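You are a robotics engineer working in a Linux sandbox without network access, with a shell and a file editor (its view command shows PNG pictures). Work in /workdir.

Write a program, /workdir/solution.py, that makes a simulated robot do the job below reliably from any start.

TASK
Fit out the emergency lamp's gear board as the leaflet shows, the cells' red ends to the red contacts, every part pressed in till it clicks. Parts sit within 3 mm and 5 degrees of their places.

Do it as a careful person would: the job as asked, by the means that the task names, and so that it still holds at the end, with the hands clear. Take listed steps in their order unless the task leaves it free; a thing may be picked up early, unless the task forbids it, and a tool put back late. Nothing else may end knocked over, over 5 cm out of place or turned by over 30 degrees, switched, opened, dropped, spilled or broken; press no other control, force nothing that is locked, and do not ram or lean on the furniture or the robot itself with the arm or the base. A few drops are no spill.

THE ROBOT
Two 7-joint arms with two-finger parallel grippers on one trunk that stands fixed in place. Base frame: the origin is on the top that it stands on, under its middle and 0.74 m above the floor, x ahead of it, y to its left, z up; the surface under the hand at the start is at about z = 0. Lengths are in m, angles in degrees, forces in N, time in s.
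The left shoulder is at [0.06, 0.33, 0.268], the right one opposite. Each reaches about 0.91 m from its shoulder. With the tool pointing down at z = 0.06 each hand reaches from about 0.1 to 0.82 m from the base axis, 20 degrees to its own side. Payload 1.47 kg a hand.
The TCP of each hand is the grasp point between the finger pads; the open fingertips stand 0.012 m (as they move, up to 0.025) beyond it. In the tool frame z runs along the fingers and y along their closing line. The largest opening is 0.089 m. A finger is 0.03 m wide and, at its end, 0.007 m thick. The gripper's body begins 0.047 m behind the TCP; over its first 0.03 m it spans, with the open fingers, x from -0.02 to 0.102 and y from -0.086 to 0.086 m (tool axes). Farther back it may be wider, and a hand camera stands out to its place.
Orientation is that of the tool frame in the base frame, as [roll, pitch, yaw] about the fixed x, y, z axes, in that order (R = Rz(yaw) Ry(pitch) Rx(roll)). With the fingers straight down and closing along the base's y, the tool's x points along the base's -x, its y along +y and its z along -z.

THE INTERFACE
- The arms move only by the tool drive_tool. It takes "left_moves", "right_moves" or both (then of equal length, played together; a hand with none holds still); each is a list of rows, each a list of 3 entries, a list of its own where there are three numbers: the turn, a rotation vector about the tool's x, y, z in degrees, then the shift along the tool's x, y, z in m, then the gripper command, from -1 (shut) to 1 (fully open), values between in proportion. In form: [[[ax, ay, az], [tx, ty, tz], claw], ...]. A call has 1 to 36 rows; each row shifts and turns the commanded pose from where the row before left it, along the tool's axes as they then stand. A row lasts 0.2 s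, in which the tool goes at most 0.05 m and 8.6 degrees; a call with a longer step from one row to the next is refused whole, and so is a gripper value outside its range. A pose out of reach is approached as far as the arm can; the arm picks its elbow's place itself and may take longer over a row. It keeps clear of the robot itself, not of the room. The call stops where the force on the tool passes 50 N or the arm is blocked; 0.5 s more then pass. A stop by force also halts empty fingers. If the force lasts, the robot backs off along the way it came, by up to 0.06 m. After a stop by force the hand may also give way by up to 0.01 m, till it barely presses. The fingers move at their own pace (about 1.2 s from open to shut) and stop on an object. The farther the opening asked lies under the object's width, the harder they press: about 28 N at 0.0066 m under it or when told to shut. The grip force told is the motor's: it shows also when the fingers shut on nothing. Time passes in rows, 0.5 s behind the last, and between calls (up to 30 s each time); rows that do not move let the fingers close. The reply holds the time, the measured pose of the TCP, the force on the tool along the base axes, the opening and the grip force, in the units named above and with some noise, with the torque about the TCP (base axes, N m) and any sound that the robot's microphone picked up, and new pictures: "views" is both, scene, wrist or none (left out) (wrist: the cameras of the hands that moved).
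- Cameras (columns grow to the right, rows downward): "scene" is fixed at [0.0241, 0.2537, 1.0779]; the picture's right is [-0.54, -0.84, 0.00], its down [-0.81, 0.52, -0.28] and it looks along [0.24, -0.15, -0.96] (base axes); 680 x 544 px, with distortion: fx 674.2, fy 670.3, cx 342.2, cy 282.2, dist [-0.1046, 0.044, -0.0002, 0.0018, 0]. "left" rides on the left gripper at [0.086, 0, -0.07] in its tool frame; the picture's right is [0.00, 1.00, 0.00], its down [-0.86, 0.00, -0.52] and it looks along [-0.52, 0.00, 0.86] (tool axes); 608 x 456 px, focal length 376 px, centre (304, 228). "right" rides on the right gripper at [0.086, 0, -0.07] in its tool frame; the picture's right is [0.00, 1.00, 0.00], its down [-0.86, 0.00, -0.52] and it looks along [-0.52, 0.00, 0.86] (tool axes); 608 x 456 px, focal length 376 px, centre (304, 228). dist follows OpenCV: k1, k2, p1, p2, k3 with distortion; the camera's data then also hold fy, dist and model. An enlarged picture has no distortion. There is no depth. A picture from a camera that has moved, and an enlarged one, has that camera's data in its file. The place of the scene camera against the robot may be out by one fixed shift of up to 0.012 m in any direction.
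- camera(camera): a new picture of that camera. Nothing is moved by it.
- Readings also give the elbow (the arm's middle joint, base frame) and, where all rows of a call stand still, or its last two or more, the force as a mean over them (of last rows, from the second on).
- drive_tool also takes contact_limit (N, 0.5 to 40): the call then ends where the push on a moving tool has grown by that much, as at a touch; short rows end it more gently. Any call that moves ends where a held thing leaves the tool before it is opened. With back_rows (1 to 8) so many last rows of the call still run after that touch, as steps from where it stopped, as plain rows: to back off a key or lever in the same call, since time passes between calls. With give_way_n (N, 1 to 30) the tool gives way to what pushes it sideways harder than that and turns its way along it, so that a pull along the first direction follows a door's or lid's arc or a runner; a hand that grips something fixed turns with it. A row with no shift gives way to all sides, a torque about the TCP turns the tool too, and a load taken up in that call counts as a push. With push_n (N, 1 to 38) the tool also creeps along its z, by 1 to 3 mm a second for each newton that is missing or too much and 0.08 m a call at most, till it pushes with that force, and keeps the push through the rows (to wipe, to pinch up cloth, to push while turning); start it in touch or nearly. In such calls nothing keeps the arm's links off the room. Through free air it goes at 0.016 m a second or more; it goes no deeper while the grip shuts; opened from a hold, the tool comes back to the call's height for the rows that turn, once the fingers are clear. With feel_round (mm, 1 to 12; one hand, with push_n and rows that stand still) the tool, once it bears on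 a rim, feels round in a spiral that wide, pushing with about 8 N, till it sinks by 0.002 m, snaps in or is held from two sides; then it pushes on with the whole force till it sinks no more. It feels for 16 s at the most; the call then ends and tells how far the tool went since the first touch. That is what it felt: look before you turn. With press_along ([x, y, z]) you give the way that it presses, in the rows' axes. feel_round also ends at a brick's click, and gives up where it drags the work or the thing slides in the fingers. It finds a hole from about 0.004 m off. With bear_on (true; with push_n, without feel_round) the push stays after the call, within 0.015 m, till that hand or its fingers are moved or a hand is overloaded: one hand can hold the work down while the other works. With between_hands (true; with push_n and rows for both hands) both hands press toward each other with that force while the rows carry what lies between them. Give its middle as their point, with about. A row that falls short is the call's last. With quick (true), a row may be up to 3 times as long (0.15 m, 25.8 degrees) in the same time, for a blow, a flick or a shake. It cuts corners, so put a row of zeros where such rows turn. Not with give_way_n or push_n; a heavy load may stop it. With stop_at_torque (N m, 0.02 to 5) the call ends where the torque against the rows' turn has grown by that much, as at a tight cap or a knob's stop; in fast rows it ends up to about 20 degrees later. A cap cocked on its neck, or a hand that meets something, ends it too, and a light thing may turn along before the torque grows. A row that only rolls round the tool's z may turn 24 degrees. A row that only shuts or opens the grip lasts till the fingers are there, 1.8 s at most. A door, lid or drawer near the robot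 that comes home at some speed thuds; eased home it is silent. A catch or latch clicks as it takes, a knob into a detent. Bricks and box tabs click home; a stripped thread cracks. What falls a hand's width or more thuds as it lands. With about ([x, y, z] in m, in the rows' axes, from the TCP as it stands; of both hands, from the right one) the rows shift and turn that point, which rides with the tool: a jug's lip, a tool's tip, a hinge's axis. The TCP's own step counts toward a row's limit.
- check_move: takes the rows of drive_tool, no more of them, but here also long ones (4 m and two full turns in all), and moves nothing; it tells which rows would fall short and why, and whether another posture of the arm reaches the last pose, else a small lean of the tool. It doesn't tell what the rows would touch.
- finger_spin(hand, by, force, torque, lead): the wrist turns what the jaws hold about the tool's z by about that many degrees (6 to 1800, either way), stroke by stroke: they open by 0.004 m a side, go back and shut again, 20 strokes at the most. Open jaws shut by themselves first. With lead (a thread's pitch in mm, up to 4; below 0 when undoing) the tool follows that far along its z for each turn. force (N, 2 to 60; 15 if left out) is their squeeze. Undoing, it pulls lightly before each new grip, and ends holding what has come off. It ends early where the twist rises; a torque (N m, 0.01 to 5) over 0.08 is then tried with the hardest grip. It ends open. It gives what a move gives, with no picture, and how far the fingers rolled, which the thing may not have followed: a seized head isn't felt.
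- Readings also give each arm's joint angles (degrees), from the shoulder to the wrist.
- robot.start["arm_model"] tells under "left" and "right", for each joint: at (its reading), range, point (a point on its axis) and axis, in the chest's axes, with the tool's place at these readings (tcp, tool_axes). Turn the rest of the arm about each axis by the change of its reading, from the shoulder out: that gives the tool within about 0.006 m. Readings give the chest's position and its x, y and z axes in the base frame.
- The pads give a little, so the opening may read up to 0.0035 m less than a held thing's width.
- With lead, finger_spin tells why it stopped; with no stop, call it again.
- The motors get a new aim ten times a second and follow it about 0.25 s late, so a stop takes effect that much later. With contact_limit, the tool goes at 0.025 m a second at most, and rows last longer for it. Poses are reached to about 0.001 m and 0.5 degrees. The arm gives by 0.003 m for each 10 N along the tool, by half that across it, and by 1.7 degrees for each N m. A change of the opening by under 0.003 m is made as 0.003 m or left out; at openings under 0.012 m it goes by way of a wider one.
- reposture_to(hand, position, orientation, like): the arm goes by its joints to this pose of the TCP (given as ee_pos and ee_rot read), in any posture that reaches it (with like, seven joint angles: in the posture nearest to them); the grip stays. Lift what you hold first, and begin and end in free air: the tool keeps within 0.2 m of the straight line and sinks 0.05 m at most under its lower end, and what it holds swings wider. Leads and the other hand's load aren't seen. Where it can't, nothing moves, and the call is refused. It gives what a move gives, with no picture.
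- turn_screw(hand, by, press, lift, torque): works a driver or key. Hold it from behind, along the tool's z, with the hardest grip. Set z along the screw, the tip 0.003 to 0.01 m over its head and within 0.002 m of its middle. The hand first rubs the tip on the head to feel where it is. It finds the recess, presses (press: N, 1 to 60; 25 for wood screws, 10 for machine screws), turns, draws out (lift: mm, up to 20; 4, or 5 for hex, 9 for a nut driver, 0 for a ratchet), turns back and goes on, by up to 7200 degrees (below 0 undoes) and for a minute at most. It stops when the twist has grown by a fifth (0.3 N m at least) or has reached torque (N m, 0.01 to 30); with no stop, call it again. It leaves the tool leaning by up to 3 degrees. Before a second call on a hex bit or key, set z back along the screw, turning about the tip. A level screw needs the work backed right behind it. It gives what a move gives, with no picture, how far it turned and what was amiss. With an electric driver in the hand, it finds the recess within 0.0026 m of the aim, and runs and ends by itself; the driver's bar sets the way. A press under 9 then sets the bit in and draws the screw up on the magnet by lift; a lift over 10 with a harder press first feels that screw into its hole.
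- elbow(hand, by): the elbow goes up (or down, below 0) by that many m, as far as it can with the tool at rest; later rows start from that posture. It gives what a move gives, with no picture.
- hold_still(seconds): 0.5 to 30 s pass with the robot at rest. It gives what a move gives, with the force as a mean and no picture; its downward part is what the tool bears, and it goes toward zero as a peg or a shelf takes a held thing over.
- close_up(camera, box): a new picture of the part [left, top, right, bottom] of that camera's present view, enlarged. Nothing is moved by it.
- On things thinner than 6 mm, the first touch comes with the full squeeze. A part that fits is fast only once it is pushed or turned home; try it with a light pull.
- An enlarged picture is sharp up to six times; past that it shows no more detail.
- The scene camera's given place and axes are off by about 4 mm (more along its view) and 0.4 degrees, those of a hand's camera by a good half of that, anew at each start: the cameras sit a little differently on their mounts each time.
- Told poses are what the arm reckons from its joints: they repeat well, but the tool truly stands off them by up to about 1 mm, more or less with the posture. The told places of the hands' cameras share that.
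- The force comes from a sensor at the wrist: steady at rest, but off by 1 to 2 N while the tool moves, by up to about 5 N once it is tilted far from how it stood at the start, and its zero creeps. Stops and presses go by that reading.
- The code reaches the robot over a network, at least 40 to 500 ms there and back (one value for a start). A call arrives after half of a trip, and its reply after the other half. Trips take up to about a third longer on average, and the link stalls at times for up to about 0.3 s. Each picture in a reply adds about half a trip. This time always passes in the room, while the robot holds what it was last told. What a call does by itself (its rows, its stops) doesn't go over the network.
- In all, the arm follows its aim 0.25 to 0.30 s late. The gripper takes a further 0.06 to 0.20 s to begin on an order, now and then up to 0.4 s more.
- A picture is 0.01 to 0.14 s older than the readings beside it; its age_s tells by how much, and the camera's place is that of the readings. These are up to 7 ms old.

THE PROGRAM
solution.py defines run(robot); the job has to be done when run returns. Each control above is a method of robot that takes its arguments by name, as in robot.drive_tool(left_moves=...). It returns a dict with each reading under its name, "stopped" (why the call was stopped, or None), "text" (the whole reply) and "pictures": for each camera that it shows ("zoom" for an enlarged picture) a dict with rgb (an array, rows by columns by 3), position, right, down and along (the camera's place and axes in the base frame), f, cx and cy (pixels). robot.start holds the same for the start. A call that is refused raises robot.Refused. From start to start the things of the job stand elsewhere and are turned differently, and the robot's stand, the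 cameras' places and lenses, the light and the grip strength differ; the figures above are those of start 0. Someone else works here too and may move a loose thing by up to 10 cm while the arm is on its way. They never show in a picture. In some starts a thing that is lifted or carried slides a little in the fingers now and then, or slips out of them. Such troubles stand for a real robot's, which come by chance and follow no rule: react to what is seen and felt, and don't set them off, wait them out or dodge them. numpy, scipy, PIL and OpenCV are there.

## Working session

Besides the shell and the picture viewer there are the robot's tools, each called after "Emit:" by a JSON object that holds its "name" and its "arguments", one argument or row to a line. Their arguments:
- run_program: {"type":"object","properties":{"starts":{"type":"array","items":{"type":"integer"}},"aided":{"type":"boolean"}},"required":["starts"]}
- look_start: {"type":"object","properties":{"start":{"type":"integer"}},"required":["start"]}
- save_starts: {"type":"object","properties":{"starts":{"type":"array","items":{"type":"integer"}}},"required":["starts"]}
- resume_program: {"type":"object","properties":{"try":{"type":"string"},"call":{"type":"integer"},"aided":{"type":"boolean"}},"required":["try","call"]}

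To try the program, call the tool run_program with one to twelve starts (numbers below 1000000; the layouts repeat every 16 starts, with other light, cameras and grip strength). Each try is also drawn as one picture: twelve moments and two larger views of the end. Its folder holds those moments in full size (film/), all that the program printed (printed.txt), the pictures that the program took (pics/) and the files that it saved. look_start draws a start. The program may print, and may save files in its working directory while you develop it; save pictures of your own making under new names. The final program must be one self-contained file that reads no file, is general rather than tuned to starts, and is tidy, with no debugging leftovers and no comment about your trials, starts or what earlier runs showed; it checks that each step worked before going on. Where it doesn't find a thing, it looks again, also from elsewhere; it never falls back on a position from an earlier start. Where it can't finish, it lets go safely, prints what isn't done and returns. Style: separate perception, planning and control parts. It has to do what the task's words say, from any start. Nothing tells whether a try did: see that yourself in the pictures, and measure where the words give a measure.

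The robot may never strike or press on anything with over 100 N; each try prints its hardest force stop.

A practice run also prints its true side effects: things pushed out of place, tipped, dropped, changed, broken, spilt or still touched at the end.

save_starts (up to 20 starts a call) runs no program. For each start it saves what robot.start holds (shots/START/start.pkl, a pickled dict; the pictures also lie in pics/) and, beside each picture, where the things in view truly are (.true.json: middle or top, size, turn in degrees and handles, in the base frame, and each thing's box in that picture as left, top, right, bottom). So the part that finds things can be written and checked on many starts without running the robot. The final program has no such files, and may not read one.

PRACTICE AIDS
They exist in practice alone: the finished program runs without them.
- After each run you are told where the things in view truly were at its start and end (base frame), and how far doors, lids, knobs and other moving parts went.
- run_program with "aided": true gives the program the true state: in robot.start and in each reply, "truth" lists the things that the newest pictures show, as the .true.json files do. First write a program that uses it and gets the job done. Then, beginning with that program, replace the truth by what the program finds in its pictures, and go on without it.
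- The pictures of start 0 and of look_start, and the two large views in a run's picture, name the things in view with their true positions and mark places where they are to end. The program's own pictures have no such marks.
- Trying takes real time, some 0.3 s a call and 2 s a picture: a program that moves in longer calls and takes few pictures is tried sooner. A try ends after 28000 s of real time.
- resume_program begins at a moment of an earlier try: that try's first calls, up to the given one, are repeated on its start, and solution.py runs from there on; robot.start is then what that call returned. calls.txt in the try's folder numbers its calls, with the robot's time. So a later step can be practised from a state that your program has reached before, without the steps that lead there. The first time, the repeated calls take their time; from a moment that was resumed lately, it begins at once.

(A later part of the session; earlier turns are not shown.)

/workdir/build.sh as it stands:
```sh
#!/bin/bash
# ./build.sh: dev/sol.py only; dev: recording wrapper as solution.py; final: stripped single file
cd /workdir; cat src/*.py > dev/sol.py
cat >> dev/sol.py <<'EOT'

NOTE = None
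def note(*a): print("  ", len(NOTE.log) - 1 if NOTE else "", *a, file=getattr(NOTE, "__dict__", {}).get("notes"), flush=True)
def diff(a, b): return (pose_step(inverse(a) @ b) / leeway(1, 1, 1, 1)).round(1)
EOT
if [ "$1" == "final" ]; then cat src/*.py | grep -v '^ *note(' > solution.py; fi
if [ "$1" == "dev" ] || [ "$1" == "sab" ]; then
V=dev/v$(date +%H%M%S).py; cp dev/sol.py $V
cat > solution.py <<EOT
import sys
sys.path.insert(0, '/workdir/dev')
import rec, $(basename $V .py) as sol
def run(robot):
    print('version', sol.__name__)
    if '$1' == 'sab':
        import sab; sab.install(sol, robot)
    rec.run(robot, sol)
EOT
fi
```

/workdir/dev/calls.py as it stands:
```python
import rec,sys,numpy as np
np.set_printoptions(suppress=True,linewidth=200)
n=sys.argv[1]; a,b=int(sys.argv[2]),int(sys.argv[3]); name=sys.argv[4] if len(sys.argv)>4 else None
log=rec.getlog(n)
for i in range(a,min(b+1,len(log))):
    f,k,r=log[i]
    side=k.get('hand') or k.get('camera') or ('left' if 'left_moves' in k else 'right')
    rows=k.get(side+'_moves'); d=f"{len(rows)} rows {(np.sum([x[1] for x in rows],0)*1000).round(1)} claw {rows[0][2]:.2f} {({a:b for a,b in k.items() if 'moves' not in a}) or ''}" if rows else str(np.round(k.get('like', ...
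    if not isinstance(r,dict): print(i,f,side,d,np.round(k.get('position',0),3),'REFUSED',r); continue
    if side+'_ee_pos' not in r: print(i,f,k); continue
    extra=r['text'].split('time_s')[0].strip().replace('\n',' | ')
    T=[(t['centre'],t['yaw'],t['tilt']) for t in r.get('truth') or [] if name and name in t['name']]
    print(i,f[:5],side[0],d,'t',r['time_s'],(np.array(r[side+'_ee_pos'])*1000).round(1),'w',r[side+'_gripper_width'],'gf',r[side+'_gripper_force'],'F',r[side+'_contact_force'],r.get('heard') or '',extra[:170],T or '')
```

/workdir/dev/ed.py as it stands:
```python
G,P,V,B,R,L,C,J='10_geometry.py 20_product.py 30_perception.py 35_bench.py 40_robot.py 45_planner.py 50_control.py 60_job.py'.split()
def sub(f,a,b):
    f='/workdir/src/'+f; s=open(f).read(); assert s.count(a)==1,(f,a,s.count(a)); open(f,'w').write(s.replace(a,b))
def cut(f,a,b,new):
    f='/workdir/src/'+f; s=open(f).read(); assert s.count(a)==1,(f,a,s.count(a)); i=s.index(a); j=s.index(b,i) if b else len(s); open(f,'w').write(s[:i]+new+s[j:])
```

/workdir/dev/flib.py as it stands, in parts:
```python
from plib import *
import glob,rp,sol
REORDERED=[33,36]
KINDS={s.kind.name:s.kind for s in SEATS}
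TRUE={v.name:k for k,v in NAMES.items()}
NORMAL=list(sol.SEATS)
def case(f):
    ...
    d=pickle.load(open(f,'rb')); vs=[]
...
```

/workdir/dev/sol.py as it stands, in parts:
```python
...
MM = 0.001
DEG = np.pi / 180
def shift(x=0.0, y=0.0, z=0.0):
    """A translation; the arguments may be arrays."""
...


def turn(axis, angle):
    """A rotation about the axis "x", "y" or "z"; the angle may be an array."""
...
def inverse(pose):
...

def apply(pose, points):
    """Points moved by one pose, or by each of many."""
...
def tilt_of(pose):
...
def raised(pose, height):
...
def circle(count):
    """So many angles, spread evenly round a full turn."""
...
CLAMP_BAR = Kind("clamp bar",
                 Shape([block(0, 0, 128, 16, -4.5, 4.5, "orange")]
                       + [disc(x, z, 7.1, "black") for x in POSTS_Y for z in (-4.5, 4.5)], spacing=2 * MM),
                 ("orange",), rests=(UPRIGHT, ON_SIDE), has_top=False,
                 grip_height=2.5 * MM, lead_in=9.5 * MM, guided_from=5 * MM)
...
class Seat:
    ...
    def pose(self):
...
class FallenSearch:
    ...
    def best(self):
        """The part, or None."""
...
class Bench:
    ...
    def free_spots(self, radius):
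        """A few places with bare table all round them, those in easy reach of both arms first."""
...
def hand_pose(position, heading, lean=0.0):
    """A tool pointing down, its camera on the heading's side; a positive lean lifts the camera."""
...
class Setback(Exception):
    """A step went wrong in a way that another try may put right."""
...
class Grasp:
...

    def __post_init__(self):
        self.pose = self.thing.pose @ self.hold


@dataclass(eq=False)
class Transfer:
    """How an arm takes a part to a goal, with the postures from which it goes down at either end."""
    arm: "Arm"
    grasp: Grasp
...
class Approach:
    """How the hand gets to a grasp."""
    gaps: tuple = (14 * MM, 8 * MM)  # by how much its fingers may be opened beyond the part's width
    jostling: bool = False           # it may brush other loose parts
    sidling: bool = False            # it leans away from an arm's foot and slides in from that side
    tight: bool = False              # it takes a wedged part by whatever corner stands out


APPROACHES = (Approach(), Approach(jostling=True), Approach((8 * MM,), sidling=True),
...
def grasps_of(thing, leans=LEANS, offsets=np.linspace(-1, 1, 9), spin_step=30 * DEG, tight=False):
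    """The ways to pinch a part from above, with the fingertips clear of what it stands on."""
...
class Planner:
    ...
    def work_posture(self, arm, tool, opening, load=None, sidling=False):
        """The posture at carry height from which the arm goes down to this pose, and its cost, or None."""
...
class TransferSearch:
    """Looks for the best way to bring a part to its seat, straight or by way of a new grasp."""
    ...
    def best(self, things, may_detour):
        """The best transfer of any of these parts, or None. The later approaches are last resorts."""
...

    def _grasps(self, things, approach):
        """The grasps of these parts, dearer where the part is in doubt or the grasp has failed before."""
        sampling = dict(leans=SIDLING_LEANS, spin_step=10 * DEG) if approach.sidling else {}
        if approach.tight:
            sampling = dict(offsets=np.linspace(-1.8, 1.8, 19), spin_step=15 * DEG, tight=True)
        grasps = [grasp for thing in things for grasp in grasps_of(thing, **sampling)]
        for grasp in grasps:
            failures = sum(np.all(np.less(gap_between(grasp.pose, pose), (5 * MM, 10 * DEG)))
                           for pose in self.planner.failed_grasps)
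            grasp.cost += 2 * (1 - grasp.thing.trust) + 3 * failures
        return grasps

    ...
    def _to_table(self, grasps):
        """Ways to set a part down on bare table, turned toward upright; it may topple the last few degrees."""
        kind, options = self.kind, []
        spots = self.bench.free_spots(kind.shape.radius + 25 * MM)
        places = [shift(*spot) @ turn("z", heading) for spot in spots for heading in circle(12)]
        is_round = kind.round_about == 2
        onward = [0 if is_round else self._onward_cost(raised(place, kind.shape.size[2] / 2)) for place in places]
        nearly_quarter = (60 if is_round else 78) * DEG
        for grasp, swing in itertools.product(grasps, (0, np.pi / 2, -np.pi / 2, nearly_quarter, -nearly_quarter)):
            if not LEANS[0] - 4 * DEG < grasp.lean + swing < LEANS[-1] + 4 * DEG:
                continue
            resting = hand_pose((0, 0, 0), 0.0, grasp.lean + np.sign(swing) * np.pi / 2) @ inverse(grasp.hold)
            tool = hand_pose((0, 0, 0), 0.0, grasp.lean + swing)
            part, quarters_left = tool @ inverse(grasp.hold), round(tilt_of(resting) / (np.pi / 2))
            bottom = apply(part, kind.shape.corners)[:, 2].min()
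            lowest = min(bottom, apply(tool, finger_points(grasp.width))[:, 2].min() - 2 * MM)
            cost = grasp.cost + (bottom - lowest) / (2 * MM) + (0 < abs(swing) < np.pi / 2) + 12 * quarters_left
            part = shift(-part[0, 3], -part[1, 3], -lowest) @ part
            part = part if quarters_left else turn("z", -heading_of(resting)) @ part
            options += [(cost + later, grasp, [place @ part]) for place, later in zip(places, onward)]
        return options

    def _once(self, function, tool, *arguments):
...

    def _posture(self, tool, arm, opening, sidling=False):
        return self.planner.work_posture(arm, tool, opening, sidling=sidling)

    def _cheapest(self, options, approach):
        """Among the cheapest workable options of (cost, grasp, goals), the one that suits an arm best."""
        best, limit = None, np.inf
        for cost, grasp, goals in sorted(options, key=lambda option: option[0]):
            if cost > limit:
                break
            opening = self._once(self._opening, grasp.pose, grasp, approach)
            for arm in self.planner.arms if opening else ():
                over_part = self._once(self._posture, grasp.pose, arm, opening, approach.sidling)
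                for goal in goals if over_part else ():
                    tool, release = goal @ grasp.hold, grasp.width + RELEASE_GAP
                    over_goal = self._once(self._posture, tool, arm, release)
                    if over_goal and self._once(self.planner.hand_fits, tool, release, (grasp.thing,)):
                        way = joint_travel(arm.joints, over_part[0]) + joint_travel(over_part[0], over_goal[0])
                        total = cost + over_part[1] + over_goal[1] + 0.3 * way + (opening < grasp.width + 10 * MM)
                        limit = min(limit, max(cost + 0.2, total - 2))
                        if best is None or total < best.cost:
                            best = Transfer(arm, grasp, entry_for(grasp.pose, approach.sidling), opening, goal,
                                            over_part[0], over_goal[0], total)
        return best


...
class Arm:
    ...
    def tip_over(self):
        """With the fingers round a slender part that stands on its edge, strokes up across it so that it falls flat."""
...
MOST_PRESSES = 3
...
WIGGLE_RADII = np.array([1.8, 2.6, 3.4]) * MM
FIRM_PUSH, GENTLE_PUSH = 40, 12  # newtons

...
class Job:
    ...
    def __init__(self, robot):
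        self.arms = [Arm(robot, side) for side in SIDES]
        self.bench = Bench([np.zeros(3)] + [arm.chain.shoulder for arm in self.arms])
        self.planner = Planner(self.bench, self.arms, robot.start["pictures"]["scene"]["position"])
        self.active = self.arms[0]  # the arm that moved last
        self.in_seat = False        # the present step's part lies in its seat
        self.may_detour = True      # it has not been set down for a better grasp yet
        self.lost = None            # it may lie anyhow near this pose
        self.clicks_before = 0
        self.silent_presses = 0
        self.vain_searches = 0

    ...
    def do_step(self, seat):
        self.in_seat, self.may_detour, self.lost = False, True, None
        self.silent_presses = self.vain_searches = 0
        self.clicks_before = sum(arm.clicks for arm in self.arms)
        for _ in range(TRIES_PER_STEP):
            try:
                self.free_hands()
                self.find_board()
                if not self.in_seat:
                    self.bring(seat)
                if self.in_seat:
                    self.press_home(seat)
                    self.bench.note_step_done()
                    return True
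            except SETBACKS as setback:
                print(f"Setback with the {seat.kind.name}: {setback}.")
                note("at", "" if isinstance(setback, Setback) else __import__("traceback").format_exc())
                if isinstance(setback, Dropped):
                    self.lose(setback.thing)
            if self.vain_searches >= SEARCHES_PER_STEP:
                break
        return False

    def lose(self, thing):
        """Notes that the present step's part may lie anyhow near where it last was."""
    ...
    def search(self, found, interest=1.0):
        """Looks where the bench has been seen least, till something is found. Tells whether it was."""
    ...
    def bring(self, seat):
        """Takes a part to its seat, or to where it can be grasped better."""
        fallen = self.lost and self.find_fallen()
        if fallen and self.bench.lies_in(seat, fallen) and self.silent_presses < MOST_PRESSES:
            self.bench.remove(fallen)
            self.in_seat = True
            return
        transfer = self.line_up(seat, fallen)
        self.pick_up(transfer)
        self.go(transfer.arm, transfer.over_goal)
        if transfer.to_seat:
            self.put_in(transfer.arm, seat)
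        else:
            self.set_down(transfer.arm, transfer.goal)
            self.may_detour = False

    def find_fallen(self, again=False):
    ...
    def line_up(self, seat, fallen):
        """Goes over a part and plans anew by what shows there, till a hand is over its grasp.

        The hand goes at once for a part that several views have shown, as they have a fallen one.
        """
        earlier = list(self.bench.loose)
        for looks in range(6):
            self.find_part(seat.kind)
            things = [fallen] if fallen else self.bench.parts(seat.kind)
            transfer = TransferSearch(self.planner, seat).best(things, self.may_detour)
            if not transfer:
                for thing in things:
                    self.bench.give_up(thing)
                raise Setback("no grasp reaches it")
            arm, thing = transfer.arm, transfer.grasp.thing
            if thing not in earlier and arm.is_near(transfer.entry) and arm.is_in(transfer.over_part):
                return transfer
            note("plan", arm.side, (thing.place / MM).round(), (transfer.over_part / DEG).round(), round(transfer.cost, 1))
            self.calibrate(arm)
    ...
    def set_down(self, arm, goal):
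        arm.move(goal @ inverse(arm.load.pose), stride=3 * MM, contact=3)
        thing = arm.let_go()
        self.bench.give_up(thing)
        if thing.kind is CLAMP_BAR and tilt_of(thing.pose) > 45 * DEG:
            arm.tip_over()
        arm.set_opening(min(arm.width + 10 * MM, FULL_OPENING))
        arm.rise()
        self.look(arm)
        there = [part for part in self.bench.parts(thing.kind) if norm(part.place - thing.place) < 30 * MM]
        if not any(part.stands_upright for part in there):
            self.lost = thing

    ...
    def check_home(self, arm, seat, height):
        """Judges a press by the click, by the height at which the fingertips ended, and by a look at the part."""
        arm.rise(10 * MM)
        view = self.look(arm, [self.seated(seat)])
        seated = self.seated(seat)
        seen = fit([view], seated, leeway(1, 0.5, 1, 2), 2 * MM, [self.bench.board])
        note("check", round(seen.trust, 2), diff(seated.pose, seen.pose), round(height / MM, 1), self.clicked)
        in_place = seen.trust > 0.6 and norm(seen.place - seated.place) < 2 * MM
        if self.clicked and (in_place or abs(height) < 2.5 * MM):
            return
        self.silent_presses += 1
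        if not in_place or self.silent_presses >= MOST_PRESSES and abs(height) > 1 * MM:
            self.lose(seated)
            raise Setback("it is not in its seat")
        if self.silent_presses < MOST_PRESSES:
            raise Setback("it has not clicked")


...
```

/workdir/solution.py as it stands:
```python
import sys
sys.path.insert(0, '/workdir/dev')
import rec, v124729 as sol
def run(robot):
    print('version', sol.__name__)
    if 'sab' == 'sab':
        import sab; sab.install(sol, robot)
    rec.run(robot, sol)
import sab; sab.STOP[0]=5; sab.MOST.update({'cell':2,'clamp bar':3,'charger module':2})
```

```bash
cd /workdir && cat src/33_fallen.py src/35_bench.py
```

```text
# =============================================================================
# Perception: a fallen part, which may lie anyhow
# =============================================================================

QUARTER_TURNS = np.array([make_pose(rotation, (0, 0, 0)) for rotation in Rotation.create_group("O")])


class Evidence:
    """What a view says for and against a part's colours, once the known things are accounted for."""

    def __init__(self, view, kind, others):
        self.view, self.heights = view, np.zeros(view.free.shape)
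        painted = np.full(view.free.shape, "", "U6")
        for other in others:
            into = inverse(other.pose)
            for solid in other.kind.shape.solids:
                rows, columns = np.nonzero(view.outline([solid], other.pose, 0))
                ends = apply(into, view.on_level(np.c_[columns, rows], 0.0))
                heights = view.eye[2] * (1 - solid.entry(apply(into, view.eye), ends))
                nearer = heights > self.heights[rows, columns]
                self.heights[rows[nearer], columns[nearer]] = heights[nearer]
                painted[rows[nearer], columns[nearer]] = solid.colour

        self.votes = {colour: self._votes(colour, painted) for colour in sorted(set(kind.shape.close_colours))}

    def _votes(self, colour, painted):
        """For each pixel: up to 1 where the colour shows and nothing known accounts for it, -1 where it doesn't."""
        masks = self.view.masks
        if colour == "black":
            body = masks["black"] & ~masks["white"]
            patches = [(body & ~masks["grey"], 0.3), (body & masks["grey"], 1.0)]  # what is only dark may be a shadow
        elif colour == "grey":
            patches = [(ndimage.binary_dilation(masks["white"], iterations=2), np.where(painted == "white", 0.5, 1.0))]
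        else:
            patches = [(masks[colour], 1.0)]
        known = np.isin(painted, ("white", "grey") if colour == "white" else colour)
        unknown = ~ndimage.binary_dilation(known, iterations=3)
        votes = np.full(painted.shape, -1.0)
        for shown, weight in patches:
            new = shown & unknown & self.view.free
            votes = np.where(shown, weight * (new & ~large_patches(new, 15000)), votes)
        return votes * self.view.free

    def support(self, kind, poses):
        """For each pose, the share of the part's outline that has its colours, less the share that has others."""
        every = max(len(kind.shape.close_spots) // 200, 1)
        spots, colours = kind.shape.close_spots[::every], kind.shape.close_colours[::every]
        points = apply(poses, spots[:, 0])
        pixels = self.view.project(points)
        unhidden = points[..., 2] > self.view.read(self.heights, pixels) - 1 * MM
        areas = facing_areas(self.view, spots, poses) * unhidden / (len(spots) / 4)
        return sum((areas[:, colours == colour] * self.view.read(votes, pixels[:, colours == colour])).sum(1)
                   for colour, votes in self.votes.items())


class FallenSearch:
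    """Seeks a part near where it was lost, in views from several sides: first by its colours, then by its edges."""

    def __init__(self, views, lost, others, empty_seats):
        self.views, self.lost, self.kind, self.others = views, lost, lost.kind, others
        self.board = next(other for other in others if other.kind.is_board)
        self.in_seats = [raised(self.board.pose @ seat.pose, 1 * MM) for seat in empty_seats if seat.kind is self.kind]
        self.evidence = [Evidence(view, lost.kind, others) for view in views]
        self.random = np.random.default_rng(0)

    def best(self):
        """The part, or None."""
        rough, _ = self._climbed(self._first_guesses(), [5] * 3)
        rough, _ = self._climbed(rough[:8], [4, 3, 3, 2, 2])
        poses, scores = self._climbed(np.r_[rough[0] @ QUARTER_TURNS, rough[1:3]], [3, 3, 2, 2, 1])
        standing = shift(*place_of(poses[0])) @ turn("z", heading_of(poses[0]))
        best = self._sharpest([*poses[scores > scores[0] - 0.2][:14], standing, *self.in_seats])
        tips = [best.pose @ turn(axis, angle * DEG) for axis in "xyz" for angle in (-18, 18)]
        best = self._sharpest([best.pose, squared(best.pose), *tips])
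        if self.kind.has_top:
            best = self._sharpest([best.pose, best.pose @ UPSIDE_DOWN, best.pose @ turn("y", np.pi)])
        elif best.pose[2, 2] < 0:
            best.pose = best.pose @ UPSIDE_DOWN
        note("fallen", scores[0].round(2), round(best.trust, 2), round(self._support(best.pose[None])[0], 2))
        # In a socket of its own colour a part adds no colour to the picture.
        in_seat = any(norm(best.place - place_of(pose)) < 3 * MM for pose in self.in_seats)
        return best if best.trust > 0.5 and self._support(best.pose[None])[0] > (-0.15 if in_seat else 0.05) else None

    def _support(self, poses):
        """How well the colours speak for each pose, less for one that is sunk in the board or far from the loss."""
        corners, plate = apply(poses, self.kind.shape.solids[0].corners), self.board.kind.shape.solids[0]
        over_board = plate.distance(apply(inverse(self.board.pose), corners) * [1, 1, 0] + [0, 0, 5 * MM]) < 0
        sunk = np.maximum((over_board * BOARD_TOP * MM - corners[..., 2]).max(-1) - 1 * MM, 0)
        far = np.maximum(norm((place_of(poses) - self.lost.place)[:, :2]) - 0.06, 0)
        return np.mean([each.support(self.kind, poses) for each in self.evidence], 0) - 30 * sunk - 2 * far

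    def _first_guesses(self):
        """Poses straight under where it was lost, and the best of many that put a colour of it on a patch."""
        shape = self.kind.shape
        guesses = list(raised(self.lost.pose, np.array([0.015, 0.028, 0.04]) - self.lost.place[2]))
        for each in self.evidence:
            for colour, votes in each.votes.items():
                patches = [(centre, area) for centre, area in blobs(votes > 0.4)
                           if norm((each.view.on_level(centre, 0.02) - self.lost.place)[:2]) < 0.14]
                for centre, _ in sorted(patches, key=lambda patch: -patch[1])[:3]:
                    heights = self.random.uniform(0.005, 0.055, 400)
                    poses = shift(*each.view.on_level(np.tile(centre, (400, 1)), heights).T)
                    poses[:, :3, :3] = Rotation.random(400, random_state=self.random).as_matrix()
                    poses = poses @ shift(*-shape.close_spots[shape.close_colours == colour, 0].mean(0))
                    guesses += list(poses[np.argsort(-self._support(poses))[:2]])
        return np.array(guesses)

    def _climbed(self, poses, spreads):
        """The poses, each improved by random steps of up to so many millimetres, with their support; the best first."""
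        size = self.kind.shape.size
        levers = np.maximum(np.sqrt(size @ size - size ** 2) / 3, 8 * MM)
        for spread in spreads:
            steps = self.random.normal(size=(len(poses), 30, 6))
            steps *= self.random.uniform(0, spread * MM, (len(poses), 30, 1))
            steps[:, 0] = 0
            nudges = shift(*np.moveaxis(steps[..., :3], -1, 0))
            turns = Rotation.from_rotvec(steps[..., 3:].reshape(-1, 3) / levers)
            nudges[..., :3, :3] = turns.as_matrix().reshape(-1, 30, 3, 3)
            trials = poses[:, None] @ nudges
            scores = self._support(trials.reshape(-1, 4, 4)).reshape(len(poses), -1)
            poses = trials[np.arange(len(poses)), scores.argmax(1)]
        order = np.argsort(-scores.max(1))
        return poses[order], scores.max(1)[order]

    def _sharpest(self, poses):
        """Of the parts fitted from these poses, the one that the views bear out best.

        A pose that shows prints tells more than a blank one, and upright wins a tie.
        """
        shape, rivals = self.kind.shape, []
        for pose in poses:
            seen = fit(self.views, Thing(self.kind, pose), leeway(3, 3, 8, 8), 2.5 * MM, self.others)
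            trusts = sorted(agreement(view, seen, self.others) for view in self.views)
            shown = np.concatenate([visible_edges(view, shape, seen.pose, self.others) for view in self.views])
            telling = min(shape.edge_print_normals[shown].any(1).sum() / 40, 1)
            merit = np.mean(trusts) + 0.5 * self._support(seen.pose[None])[0] + 0.13 * telling + 0.02 * seen.pose[2, 2]
            rivals.append((merit, replace(seen, trust=np.mean(trusts[-2:]))))
        return max(rivals, key=lambda rival: rival[0])[1]


# =============================================================================
# Perception: what is known of the bench
# =============================================================================

MAP_STEP, MAP_CORNER = 5 * MM, np.array([-0.1, -0.8])
MAP = np.stack(np.meshgrid(np.arange(200), np.arange(340), 0, indexing="ij"), -1)[:, :, 0] * MAP_STEP
MAP[..., :2] += MAP_CORNER
WORK_AREA = np.array([[-0.03, -0.62], [0.66, 0.72]])
SEARCH_GRID = MAP[::5, ::5].reshape(-1, 3)
FOOT_RADIUS = 0.068
SHARP_RANGE = 0.42  # the farthest distance at which small parts can be told apart

# Until the leaflet has been seen, all the room in which it may stand is kept clear.
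LEAFLET_ZONE = Solid(apply(shift(0.44), LEAFLET.corners * [1.3, 1.7, 1]))


def map_values(grid, points):
    index = np.rint((points[..., :2] - MAP_CORNER) / MAP_STEP).astype(int).clip(0, np.array(grid.shape) - 1)
    return grid[index[..., 0], index[..., 1]]


def nearness(place, spread):
    """For each point of the search grid, 1 at the place, falling off round it."""
    return np.exp(-norm((SEARCH_GRID - place) / spread) ** 2)


def behind_balls(balls, eye, points):
    """Which points have a ball between them and the eye."""
    rays, centres = unit(points - eye), balls[:, :3] - eye
    along = (rays @ centres.T).clip(0, norm(points - eye)[:, None])
    return (norm(centres) ** 2 - 2 * along * (rays @ centres.T) + along ** 2 < balls[:, 3] ** 2).any(1)


class LeafletFinder:
    """Sums up, over the views, how well each pose of the leaflet puts its pale face against the table's green."""

    def __init__(self):
        x, y, heading = np.meshgrid(np.arange(0.38, 0.6, 5 * MM), np.arange(-0.25, 0.25, 5 * MM), np.arange(-10, 11, 2))
        self.places = np.c_[x.ravel(), y.ravel(), heading.ravel() * DEG]
        self.votes = np.zeros((len(self.places), 3))  # for its lower edge and its two ends

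    def _rim(self, inset):
        """For each pose, points so far inside the face's lower edge (14 of them) and its ends (4 each)."""
        lower = [(inset, y) for y in np.linspace(-0.95, 0.95, 14) * LEAFLET_HALF_WIDTH]
        ends = [(up, side * (LEAFLET_HALF_WIDTH - inset)) for side in (-1, 1) for up in (0.015, 0.03, 0.045, 0.06)]
        x, y, heading = self.places.T
        return apply(shift(x, y) @ turn("z", heading), [up * LEAFLET_SLOPE + [0, y, 0] for up, y in lower + ends])

    def take_in(self, view):
        """The leaflet, once its lower edge and one of its ends have shown."""
        inner, outer = view.project(self._rim(6 * MM)), view.project(self._rim(-6 * MM))
        shown = view.read(view.free, inner) & view.read(view.free, outer)
        borne_out = view.read(view.masks["white"], inner) & view.read(view.masks["green"], outer)
        self.votes += np.add.reduceat(shown * np.where(borne_out, 1, -0.5), [0, 14, 18], axis=1)
        scores = self.votes.sum(1)
        best = scores > scores.max() - 1
        lower, *ends = self.votes[best].mean(0)
        x, y, heading = self.places[best].mean(0)
        return LEAFLET.moved(shift(x, y) @ turn("z", heading)) if lower >= 8 and max(ends) >= 3 else None


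class Bench:
    """The board, the loose parts, the leaflet and the walls, as the views so far have shown them."""

    def __init__(self, feet):
        self.feet = np.array(feet)[:, :2]                # where the robot stands on the table
        self.steps_done = 0
        self.board, self.loose, self.leaflet = None, [], LEAFLET_ZONE
        self.missing = None                              # the part last missed, as it was last known
        self.astray = set()                              # kinds of which one may lie on its side
        self.mirages = []                                # what looked like a part from afar, but not from close by
        self.walls = np.array([0.65, 0.50])              # the room is free at least up to this x and y
        self.table, self.bare = np.zeros((2, *MAP.shape[:2]), bool)
        self.leaflet_finder = LeafletFinder()
        self.unsearched = np.ones(len(SEARCH_GRID))

    @property
    def leaflet_seen(self):
        return self.leaflet is not LEAFLET_ZONE

    @property
    def kinds_left(self):
        return list(dict.fromkeys(seat.kind for seat in SEATS[self.steps_done:]))

    def parts(self, kind):
        return [thing for thing in self.loose if thing.kind is kind]

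    def may_lie_at(self, points):
        """Where a thing can lie at all."""
        inside = ((points[..., :2] > WORK_AREA[0]) & (points[..., :2] < WORK_AREA[1])).all(-1)
        off_robot = norm(points[..., None, :2] - self.feet).min(-1) > FOOT_RADIUS
        return inside & off_robot & (self.leaflet.distance(points + [0, 0, 0.02]) > 0)

    def things_besides(self, *things):
        return [other for other in [self.board] + self.loose if other and other not in things]

    def lies_in(self, seat, thing):
        """Whether a part lies so in its seat that a push takes it home."""
        home = upright_over(self.board.pose @ seat.pose, thing)
        offset, angle = thing.place - place_of(home), gap_between(home, thing.pose)[1]
        return norm(offset[:2]) < 3 * MM and offset[2] < seat.kind.guided_from and angle < 15 * DEG

    def take_in(self, view, robot_balls, busy_with=()):
        """Brings everything up to date with a whole picture; while a part is in work, only the board."""
        view.block_where(lambda eye, points: behind_balls(robot_balls, eye, points))
        if self.steps_done == 0 or not self.leaflet_seen:
            self.leaflet = self.leaflet_finder.take_in(view) or self.leaflet
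        view.block_where(lambda eye, points: self.leaflet.entry(eye, points, inset=-6 * MM) < 1)
        self._chart(view)
        self._track_board(view, busy_with)
        if not busy_with:
            self._track_parts(view)
            self._mark_searched(view)

    def _chart(self, view):
        pixels, near = view.project(MAP), norm(MAP - view.eye) < 0.6
        green, tray = (view.read(large_patches(view.masks[colour] & view.free, 12000), pixels) & near
                       for colour in ("green", TRAY_COLOUR))
        self.bare = np.where(view.read(view.free, pixels) & near, green, self.bare)
        self.table |= green | tray
        for axis in (0, 1):
            spanned = np.flatnonzero(self.table.sum(1 - axis) > 20)
            self.walls[axis] = np.max(MAP_CORNER[axis] + spanned * MAP_STEP, initial=self.walls[axis])

    def _track_board(self, view, others):
        if self.board:
            if view.share_shown(self.board) < (0.15 if others else 0.4):
                return
            board = board_in(view, self.board, others)
            if board:
                self.board = board
                return
            note("board lost", view.share_shown(self.board))
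            self.lose_board()
        found = detect(view, (board_after(self.steps_done),), others, wanted=self.may_lie_at)
        self.board = found[0] if found and found[0].trust > 0.5 else None
        if self.board:
            self.loose = [thing for thing in self.loose if self.board.distance(thing.place) > 25 * MM]

    def _track_parts(self, view):
        def well_shown(thing):
            return view.share_shown(thing) > 0.9 and view.depth(thing.place) < SHARP_RANGE

        board = [self.board] if self.board else []
        expected = [thing for thing in self.loose if well_shown(thing)]
        for thing in expected:
            thing.trust /= 2
        for thing in detect(view, self.kinds_left, board, expected, self.may_lie_at, self.astray):
            if any(thing.overlaps(mirage) and thing.trust < mirage.trust + 0.15 for mirage in self.mirages):
                continue
            rivals = [other for other in self.loose + board if thing.overlaps(other)]
            if not rivals or well_shown(thing) and self.board not in rivals:
                self.loose = [other for other in self.loose if other not in rivals] + [thing]
        self.loose = [thing for thing in self.loose if thing.trust > 0.3 and self.may_lie_at(thing.place)]

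    def _mark_searched(self, view):
        pixels, near = view.project(SEARCH_GRID), view.depth(SEARCH_GRID) < SHARP_RANGE
        inner = cv2.erode(view.free.astype(np.uint8), np.ones((41, 41), np.uint8), borderValue=0) > 0
        self.unsearched[view.read(np.ones_like(view.free), pixels) & near] *= 0.6
        self.unsearched[view.read(inner, pixels) & near] *= 0.05

    def worth_searching(self):
        return self.unsearched * self.may_lie_at(SEARCH_GRID) * (SEARCH_GRID[:, :2] < self.walls + 0.1).all(1)

    def search_again(self, place):
        """Makes the whole bench worth another look, most of all round this place."""
        self.unsearched = 0.3 + 5 * nearness(place, 0.13)

    def lose_board(self):
        """Notes that the board is no longer where it was."""
        self.search_again(self.board.place)
        self.board = None

    def remove(self, thing):
        self.loose = [other for other in self.loose if other.kind is not thing.kind or not other.overlaps(thing)]

    def give_up(self, thing):
        """Notes that a part is no longer where it was."""
        self.remove(thing)
        self.missing = thing
        self.astray.add(thing.kind)
        self.search_again(thing.place)

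    def take_in_fallen(self, views, lost):
        """The part that views from several sides show near where one was lost, or None."""
        tipped = [thing for thing in self.parts(lost.kind) if not thing.stands_upright]
        fallen = FallenSearch(views, lost, self.things_besides(*tipped), SEATS[self.steps_done:]).best()
        if fallen:
            self.loose = [thing for thing in self.loose if not thing.overlaps(fallen)] + [fallen]
        return fallen

    def note_step_done(self):
        self.steps_done += 1
        self.missing, self.mirages = None, []
        self.board = replace(self.board, kind=board_after(self.steps_done))
        self.loose = [thing for thing in self.loose if thing.kind in self.kinds_left]

    def is_clear(self, points, gap, ignored=()):
        """Whether all the points keep this far from the things on the bench."""
        near = [thing for thing in self.things_besides(*ignored)
                if norm(points - thing.place).min() <= gap + thing.kind.shape.radius]
        return all(thing.distance(points).min() > gap for thing in near)

    def free_spots(self, radius):
        """A few places with bare table all round them, those in easy reach of both arms first."""
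        room = ndimage.distance_transform_edt(self.bare, MAP_STEP)
        spots = SEARCH_GRID[(map_values(room, SEARCH_GRID) > radius) & (np.abs(SEARCH_GRID[:, 0] - 0.3) < 0.17)]
        spots = [spot for spot in spots if self.may_lie_at(spot) and self.is_clear(spot[None] + [0, 0, 5 * MM], radius)]
        chosen = []
        for spot in sorted(spots, key=lambda spot: norm(spot - [0.35, 0, 0]) - 2 * min(map_values(room, spot), 0.09)):
            if len(chosen) < 4 and all(norm(spot - other) > 0.07 for other in chosen):
                chosen.append(spot)
        return chosen
```

```bash
cd /workdir/dev && cat > _e.py <<'EOF'
from ed import *
sub(L, '''    tight: bool = False              # it takes a wedged part by whatever corner stands out
''', '''    tight: bool = False              # it takes a wedged part by whatever corner stands out
    by_end: bool = False             # it takes a long part by one end, and lets the other hang down
''')
sub(L, '''    def __post_init__(self):
        self.pose = self.thing.pose @ self.hold

''', '''    def __post_init__(self):
        self.pose = self.thing.pose @ self.hold

    @property
    def load(self):
        return replace(self.thing, pose=inverse(self.hold))

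''')
sub(L, '''    def _grasps(self, things, approach):
''', '''    def turning_over(self, things):
        """A transfer that stands a long part on its far end, leaning so that it falls on its back; or None."""
        approach, places, options = Approach(jostling=True, by_end=True), self._free_places(), []
        for grasp, swing in itertools.product(self._grasps(things, approach), (-120 * DEG, 120 * DEG)):
            part = hand_pose((0, 0, 0), 0.0, grasp.lean + swing) @ grasp.load.pose
            if part[2, 3] < 0 and abs(grasp.lean + swing) < 95 * DEG:
                part = raised(part, -apply(part, self.kind.shape.corners)[:, 2].min())
                options.append((grasp.cost, grasp, [place @ part for place in places]))
        return self._cheapest(options, approach)

    def _free_places(self):
        spots = self.bench.free_spots(self.kind.shape.radius + 25 * MM)
        return [shift(*spot) @ turn("z", heading) for spot in spots for heading in circle(12)]

    def _grasps(self, things, approach):
''')
sub(L, '''        grasps = [grasp for thing in things for grasp in grasps_of(thing, **sampling)]
''', '''        if approach.by_end:
            sampling = dict(offsets=(-1.1, 1.1))
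        grasps = [grasp for thing in things for grasp in grasps_of(thing, **sampling)]
''')
sub(L, '''        kind, options = self.kind, []
        spots = self.bench.free_spots(kind.shape.radius + 25 * MM)
        places = [shift(*spot) @ turn("z", heading) for spot in spots for heading in circle(12)]
''', '''        kind, places, options = self.kind, self._free_places(), []
''')
sub(L, '''    def _posture(self, tool, arm, opening, sidling=False):
        return self.planner.work_posture(arm, tool, opening, sidling=sidling)
''', '''    def _posture(self, tool, arm, opening, load, sidling):
        return self.planner.work_posture(arm, tool, opening, load, sidling)
''')
sub(L, '''                over_part = self._once(self._posture, grasp.pose, arm, opening, approach.sidling)
''', '''                over_part = self._once(self._posture, grasp.pose, arm, opening, None, approach.sidling)
''')
sub(L, '''            opening = self._once(self._opening, grasp.pose, grasp, approach)
            for arm in self.planner.arms if opening else ():
''', '''            opening = self._once(self._opening, grasp.pose, grasp, approach)
            hanging = grasp.load if approach.by_end else None
            for arm in self.planner.arms if opening else ():
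''')
sub(L, '''self._once(self._posture, tool, arm, release)''', '''self._once(self._posture, tool, arm, release, hanging, False)''')

sub(J, "FIRM_PUSH, GENTLE_PUSH = 40, 12", "FIRM_PUSH, GENTLE_PUSH = 35, 12")
sub(J, '''        self.lost = None            # it may lie anyhow near this pose
''', '''        self.lost = None            # it may lie anyhow near this pose
        self.wrong_way_up = False   # it has to be turned over, though it looks right
''')
sub(J, '''        self.in_seat, self.may_detour, self.lost = False, True, None
''', '''        self.in_seat, self.may_detour, self.lost, self.wrong_way_up = False, True, None, False
''')
sub(J, '''            self.set_down(transfer.arm, transfer.goal)
            self.may_detour = False
''', '''            self.set_down(transfer.arm, transfer.goal)
            self.may_detour = self.wrong_way_up = False
''')
sub(J, '''            transfer = TransferSearch(self.planner, seat).best(things, self.may_detour)
''', '''            search = TransferSearch(self.planner, seat)
            transfer = self.wrong_way_up and search.turning_over(things) or search.best(things, self.may_detour)
''')
sub(J, '''        if thing.kind is CLAMP_BAR and tilt_of(thing.pose) > 45 * DEG:
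            arm.tip_over()
''', '''        if thing.kind is CLAMP_BAR and abs(thing.pose[2, 1]) > np.sin(45 * DEG):
            arm.tip_over()
''')
sub(J, '''        if not in_place or self.silent_presses >= MOST_PRESSES and abs(height) > 1 * MM:
            self.lose(seated)
            raise Setback("it is not in its seat")
        if self.silent_presses < MOST_PRESSES:
            raise Setback("it has not clicked")
''', '''        if in_place and self.silent_presses < MOST_PRESSES:
            raise Setback("it has not clicked")
        self.wrong_way_up = in_place and seat.kind is CLAMP_BAR
        self.lose(seated)
        raise Setback("it doesn't click in" if in_place else "it is not in its seat")
''')
EOF
python _e.py && cd .. && ./build.sh && cat dev/resume.py dev/rec.py && grep -n "" runs/040_start83/notes.txt | sed -n 1,200p | tail -90
```

```text
"""dev only: go on from a moment of an earlier try, with a part lost near a given place"""
import rec, numpy as np
def install(sol, src, steps, place, count=1):
    def run(robot):
        log=rec.getlog(src); first=rec.reply(src,0,log)
        robot.start={**first, **{k:v for k,v in robot.start.items() if k not in ('pictures','arm_model')}}
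        job=sol.Job(robot); b=job.bench; b.steps_done=steps
        for a in job.arms: a.opening=None; a.set_opening(sol.FULL_OPENING); a.rise()
        job.search(lambda: b.leaflet_seen, sol.nearness([0.45,0,0],[0.1,0.35,1])); job.find_board()
        bring=job.bring; todo=[1]
        def first_bring(seat):
            if todo: todo.pop(); job.lose(sol.Thing(seat.kind, sol.shift(*np.array(place)/1000)))
            bring(seat)
        job.bring=first_bring
        for seat in sol.SEATS[steps:steps+count]:
            ok=job.do_step(seat); sol.print(seat.kind.name,'is home' if ok else 'FAILED')
        job.withdraw()
    sol.run=run
import pickle,copy,time,glob,cv2,numpy as np
def strip(r):
    r=dict(r); r['pictures']={k:{a:b for a,b in p.items() if a!='rgb'} for k,p in (r.get('pictures') or {}).items()}; return r
class Rec:
    def __init__(s,robot): s.r=robot; s.start=robot.start; s.Refused=robot.Refused; s.log=[('start',{},strip(robot.start))]
    def __getattr__(s,name):
        f=getattr(s.r,name)
        def call(**k):
            t0=time.time()
            if len(s.log)>s.cap: raise End('cap')
            try: r=f(**k)
            except s.Refused as e: s.log.append((name,k,str(e))); raise
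            s.log.append((name,k,dict(strip(r),wall=time.time()-t0))); return r
        return call
def run(robot,sol,cap=1100):
    R=Rec(robot); R.cap=cap; R.notes=open('notes.txt','w'); sol.NOTE=R; t0=time.time(); c0=time.process_time()
    import builtins; said=[]
    def say(*a,**k):
        if 'file' in k: return builtins.print(*a,**k)
        builtins.print(*a,file=R.notes,flush=True); said.append(' '.join(map(str,a)))
    sol.print=say
    old=sol.FallenSearch
    class Saving(old):
        def __init__(s,views,lost,others,*a):
            out=[]
            for v in views:
                d=dict(v.__dict__); d['image']=d['image'].astype(np.float16); del d['masks']; out.append(d)
            n=len(R.log)-1; T={}
            for e in R.log[-8:]:
                if isinstance(e[2],dict) and e[2].get('truth'): T=e[2]['truth']
            board=[t for t in others if t.kind.is_board]
            steps=sum('is home' in x for x in said)
            pickle.dump(dict(views=out,kind=lost.kind.name,steps=steps,lost=lost.pose,others=[(t.kind.name,t.pose,t.trust) for t in others],truth=T),open(f'fall_{n:04d}.pkl','wb'))
            old.__init__(s,views,lost,others,*a)
    sol.FallenSearch=Saving
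    try: sol.run(R)
    except End: say('CAPPED')
    finally:
        pickle.dump(R.log,open('rec.pkl','wb')); print('calls',len(R.log),'real',round(time.time()-t0),'cpu',round(time.process_time()-c0),'home',sum('is home' in x for x in said))
        print(' | '.join(x.replace('Setback with the ','') for x in said if 'is home' not in x)[:700])
def folder(n):
    n=str(n).split('.'); return glob.glob(f'/workdir/runs/{int(n[0]):03d}_start'+(n[1] if len(n)>1 else '*'))[0]
def picfile(n,i,log,k):
    if i==0: return f'{folder(n)}/pics/000_{k}.png'
    files=sorted(glob.glob(folder(n)+'/pics/*.png'),key=lambda f:int(f.split('/')[-1].split('_')[0]))[3:]
    return files[sum(len(e[2]['pictures']) for e in log[1:i] if isinstance(e[2],dict))]
def reply(n,i,log):
    r=copy.deepcopy(log[i][2])
    for k,p in r['pictures'].items(): p['rgb']=cv2.imread(picfile(n,i,log,k))[:,:,::-1].copy()
    return r
def getlog(n): return pickle.load(open(glob.glob(folder(n)+'/**/rec.pkl',recursive=True)[0],'rb'))
class End(BaseException): pass
class Replay:
    class Refused(Exception): pass
    def __init__(s,n,stop=10**9): s.n=n; s.all=getlog(n); s.log=s.all[:1]; s.start=reply(n,0,s.all); s.stop=stop
    def __getattr__(s,name):
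        def call(**k):
            i=len(s.log)
            if i>=min(s.stop,len(s.all)) or s.all[i][0]!=name: raise End((i,name))
            s.log.append(s.all[i])
            if isinstance(s.all[i][2],str): raise s.Refused(s.all[i][2])
            return reply(s.n,i,s.all)
        return call
81:   285 check 0.97 [-0.1 -0.   0.1 -0.  -0.   0.1] -0.4 True
82:3. The cell is home.
83:   285 plan right [332. 253.   6.] [66. 42. -1. 78.  1. 60. 60.] 2.0
84:   289 pick right [333.5 253.3   5.9] 4 1 0.93 lean 0 cost -0.3 True
85:   293 refit 1.0 [ 0.1  0.3 -0.4 -0.   0.4 -0. ]
86:   301 SAB dropped clamp bar [330. -90.  91.]
87:Setback with the clamp bar: it slipped out of the fingers.
88:   301 at 
89:   310 fallen 1.21 1.0 1.14
90:   319 fallen 1.24 0.99 1.18
91:   319 found clamp bar [303. -38.  21.] (array([302.5, -38.4,  20.7]), 18, np.float64(0.99))
92:   319 plan left [303. -38.  21.] [ 54.  -3.   6. 152.   3.  13. -75.] 2.0
93:   325 pick left [302.5 -38.4  20.7] 46 18 0.99 lean 0 cost 2.0 True
94:   329 refit 0.97 [ 0.1 -0.2  0.3  0.8  0.1 -0. ]
95:   335 SAB dropped clamp bar [335.  17. 105.]
96:Setback with the clamp bar: it slipped out of the fingers.
97:   335 at 
98:   345 fallen 1.14 1.0 1.08
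99:   345 found clamp bar [300. -28. 105.] (array([315.3,  -3.1,  18.9]), 13, np.float64(1.0))
100:   345 plan right [315.  -3.  19.] [ 40.  11.  10. 125.   3.  57.  24.] 1.2
101:   350 pick right [315.3  -3.1  18.9] -156 13 1.0 lean 0 cost 1.2 True
102:   354 refit 0.92 [ 0.   0.5  0.6 -0.4 -0.1  0. ]
103:   361 SAB dropped clamp bar [ 285. -111.   96.]
104:Setback with the clamp bar: it slipped out of the fingers.
105:   361 at 
106:   370 fallen 1.18 1.0 1.11
107:   378 fallen 1.2 1.0 1.14
108:   378 found clamp bar [244. -41.  21.] (array([244.4, -41.2,  22. ]), 2, np.float64(1.0))
109:   378 plan left [244. -41.  22.] [ 64.   1.  -1. 141.  -1.  37. -62.] 1.3
110:   383 pick left [244.4 -41.2  22. ] -127 2 1.0 lean 0 cost 1.3 True
111:   387 refit 1.0 [-0.1 -0.  -0.1 -0.7 -0.2 -0. ]
112:   392 refit 0.98 [ 0.1  0.2  0.  -0.1  0.1 -0.1]
113:   395 refit 0.98 [ 0.   0.   0.  -0.1 -0.   0. ]
114:   395 board 0.96 [ 0.3  0.   0.1 -0.  -0.   0. ]
115:   397 touch [-0.  -0.4 -1.  -0.1  0.1  0.1] [-0.1 -0.3  0.2]
116:   404 top 0.5
117:   415 press 0.4 [ 0.   1.5 40.7] 0
118:   418 check 1.0 [-0.  -0.1  0.2  0.  -0.2 -0.3] 0.3 False
119:Setback with the clamp bar: it has not clicked.
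120:   418 at 
121:   422 top 0.0
122:   433 press 0.1 [-0.5  3.  43.5] 0
123:   436 check 1.0 [-0.  -0.   0.2 -0.  -0.3 -0.4] 0.2 False
124:Setback with the clamp bar: it has not clicked.
125:   436 at 
126:   440 top 0.2
127:   451 press 0.2 [-0.8  1.1 42.7] 0
128:   452 stopped stopped in row 2 (left hand): the force on the tool passed its limit at 50 N (the readings are from after the stop); the commanded pose is now the mea 0.0
129:Setback with the clamp bar: the left arm was stopped on its way.
130:   453 at 
131:   458 top 0.0
132:   469 press 0.2 [-1.3  1.  42.7] 0
133:   470 stopped stopped in row 2 (left hand): the force on the tool passed its limit at 50 N (the readings are from after the stop); the commanded pose is now the mea 0.0
134:Setback with the clamp bar: the left arm was stopped on its way.
135:   471 at 
136:   476 top -0.1
137:   487 press 0.0 [-0.7  2.7 43.9] 0
138:   490 check 1.0 [-0.2  0.3  0.2  0.  -0.3 -0.1] 0.0 False
139:4. The clamp bar is home.
140:   490 plan right [ 327. -475.   18.] [-24. -23.  -6. 165.  -2.  33. -94.] 1.6
141:   496 pick right [ 325.5 -474.3   19.6] -115 0 0.89 lean 0 cost -0.2 True
142:   500 refit 0.98 [-0.3  0.1  0.2  0.   0.  -0. ]
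143:   508 SAB dropped charger module [258. -92.  80.]
144:Setback with the charger module: it slipped out of the fingers.
145:   508 at 
146:   517 fallen 0.51 0.98 0.48
147:   517 found charger module [242. -80.  80.] (array([252. , -89.5,  32.3]), 0, np.float64(0.98))
148:   517 plan left [252. -89.  32.] [ 66.  10.  -1. 129.   1.  41.   6.] 1.1
149:   522 pick left [252.  -89.5  32.3] -59 0 0.98 lean 0 cost 1.1 True
150:   526 refit 0.95 [-0.   0.4  0.4  0.3 -0.4  0. ]
151:   533 SAB dropped charger module [ 269. -122.   86.]
152:Setback with the charger module: it slipped out of the fingers.
153:   533 at 
154:   541 fallen 0.94 0.94 0.88
155:   541 found charger module [274. -80.  86.] (array([285. , -73.3,  28.6]), 90, np.float64(0.94))
156:   541 plan right [285. -73.  29.] [ 59.  14.  -9. 123.  -1.  73.  -4.] 8.7
157:   546 pick right [285.  -73.3  28.6] 145 90 0.94 lean -30 cost 8.7 False
158:   550 refit 0.89 [0.  0.5 0.3 0.5 0.4 1. ]
159:   560 plan right [150. 100.  16.] [ 80.   6.  -1. 134.  -1.  40. -42.] 1.5
160:   564 pick right [149.6 100.6  16.5] 121 1 0.98 lean 0 cost -0.6 True
161:   568 refit 0.97 [-0.2 -0.1 -0.4  0.2  0.4  0.1]
162:   573 refit 0.95 [-0.2 -0.1 -0.1  0.1  0.1  0. ]
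163:   576 refit 0.94 [ 0.2 -0.   0.1  0.1 -0.1 -0. ]
164:   576 board 0.99 [ 0.2 -0.   0.  -0.  -0.  -0. ]
165:   578 touch [ 0.6  0.4 -2.   0.2  0.1 -0.1] [ 0.4 -0.3  0.7]
166:   584 top 0.9
167:   588 press 1.1 [-2.4 -2.4 17. ] 1
168:   591 check 0.98 [-0.4  0.2  0.1  0.1  0.3 -0.3] -0.1 True
169:5. The charger module is home.
170:CAPPED
```

```bash
cd /workdir/dev && cat > _e.py <<'EOF'
from ed import *
sub(J, '''        self.lose(seated)
        raise Setback("it doesn't click in" if in_place else "it is not in its seat")
''', '''        if self.wrong_way_up or not in_place or abs(height) > 1 * MM:
            self.lose(seated)
            raise Setback("it doesn't click in" if in_place else "it is not in its seat")
''')
EOF
python _e.py && python calls.py 40.83 416 418 "clamp bar" | cut -c1-400; cat t31.py
```

```text
416 drive l 2 rows [ -0.6 -13.2 -29.6] claw -1.00  t 739.1 [ 310.2 -138.5   67.3] w 0.0 gf 22.4 F [0.5, 0.2, 0.8]   [([0.311, -0.139, 0.038], 115.0, 180)]
417 drive l 2 rows [  0.   -0.  -35.2] claw -1.00  t 740.4 [ 311.2 -138.6  102.4] w 0.0 gf 22.2 F [0.2, 0.1, -0.3]   [([0.311, -0.139, 0.038], 115.0, 180)]
418 drive l 1 rows [0. 0. 0.] claw -1.00 {'views': 'wrist'} t 741.5 [ 311.1 -138.6  102.3] w 0.0 gf 22.2 F [-0.1, 0.0, -0.6]   [([0.311, -0.139, 0.038], 115.0, 180)]
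"""graspability of the recorded fallen parts"""
import os; os.environ['OMP_NUM_THREADS']='1'; os.environ['OPENBLAS_NUM_THREADS']='1'
from flib import *
from multiprocessing import Pool
cv2.setNumThreads(1); sol.note=lambda *a: None
class R:
    def __init__(s,n): s.start=pickle.load(open(f'/workdir/shots/{n}/start.pkl','rb'))
def setup(steps,others):
    job=Job(R(27)); P=job.planner; b=job.bench
    b.steps_done=steps; b.leaflet=LEAFLET.moved(shift(0.52)); b.board=others[0]; b.loose=list(others[1:])
    b.bare=(b.board.distance(MAP.reshape(-1,3)+[0,0,0.005])>0).reshape(MAP.shape[:2])&(MAP[...,0]<0.5)&(abs(MAP[...,1])<0.45)&(MAP[...,0]>0.1)
    for a in job.arms: a.joints=P.parked[a]; a.pose=a.chain.tool(a.joints)
    b.walls=np.array([0.725,0.6]); return job
def found(f):
    c=f.replace('fall_','found_'); d=case(f)
    if not os.path.exists(c):
        r=FallenSearch(d['views'],d['lost'],d['others'],sol.SEATS[d['steps']:]).best(); pickle.dump(r and (r.pose,r.trust),open(c,'wb'))
    r=pickle.load(open(c,'rb')); return d, r and Thing(d['kind'],*r)
def one(f):
    d,t=found(f)
    if not t: return 0,f[19:-4]+' not found'
    job=setup(d['steps'],d['others']); job.bench.loose=[x for x in job.bench.loose if not x.overlaps(t)]+[t]
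    if job.bench.lies_in(sol.SEATS[d['steps']],t): return 0,f[19:-4]+' in seat'
    t0=time.time(); tr=TransferSearch(job.planner,sol.SEATS[d['steps']]).best([t],True)
    s=f[19:-4]+' '+desc(t)+f' board {(apply(inverse(job.bench.board.pose),t.place)*1000).round()} {time.time()-t0:.0f}s '
    return (0,s+f'{tr.arm.side} seat {tr.to_seat} open {(tr.opening-tr.grasp.width)/MM:.0f} lean {tr.grasp.lean/DEG:.0f} cost {tr.cost:.1f}') if tr else (1,s+'NONE')
if __name__=='__main__':
    fs=sorted(sum([glob.glob('/workdir/data/fall_'+a+'*') for a in sys.argv[1:] if a!='-v'],[]))
    Rs=Pool(2).map(one,fs,4)
    for b,s in Rs:
        if b or '-v' in sys.argv: print(s)
    print(sum(r[0] for r in Rs),'of',len(Rs))
```

```bash
cd /workdir && ./build.sh dev && echo "import resume; resume.install(sol,'40.83',3,(311,-139,38))" >> solution.py && cat solution.py
```

```text
import sys
sys.path.insert(0, '/workdir/dev')
import rec, v133052 as sol
def run(robot):
    print('version', sol.__name__)
    if 'dev' == 'sab':
        import sab; sab.install(sol, robot)
    rec.run(robot, sol)
import resume; resume.install(sol,'40.83',3,(311,-139,38))
```

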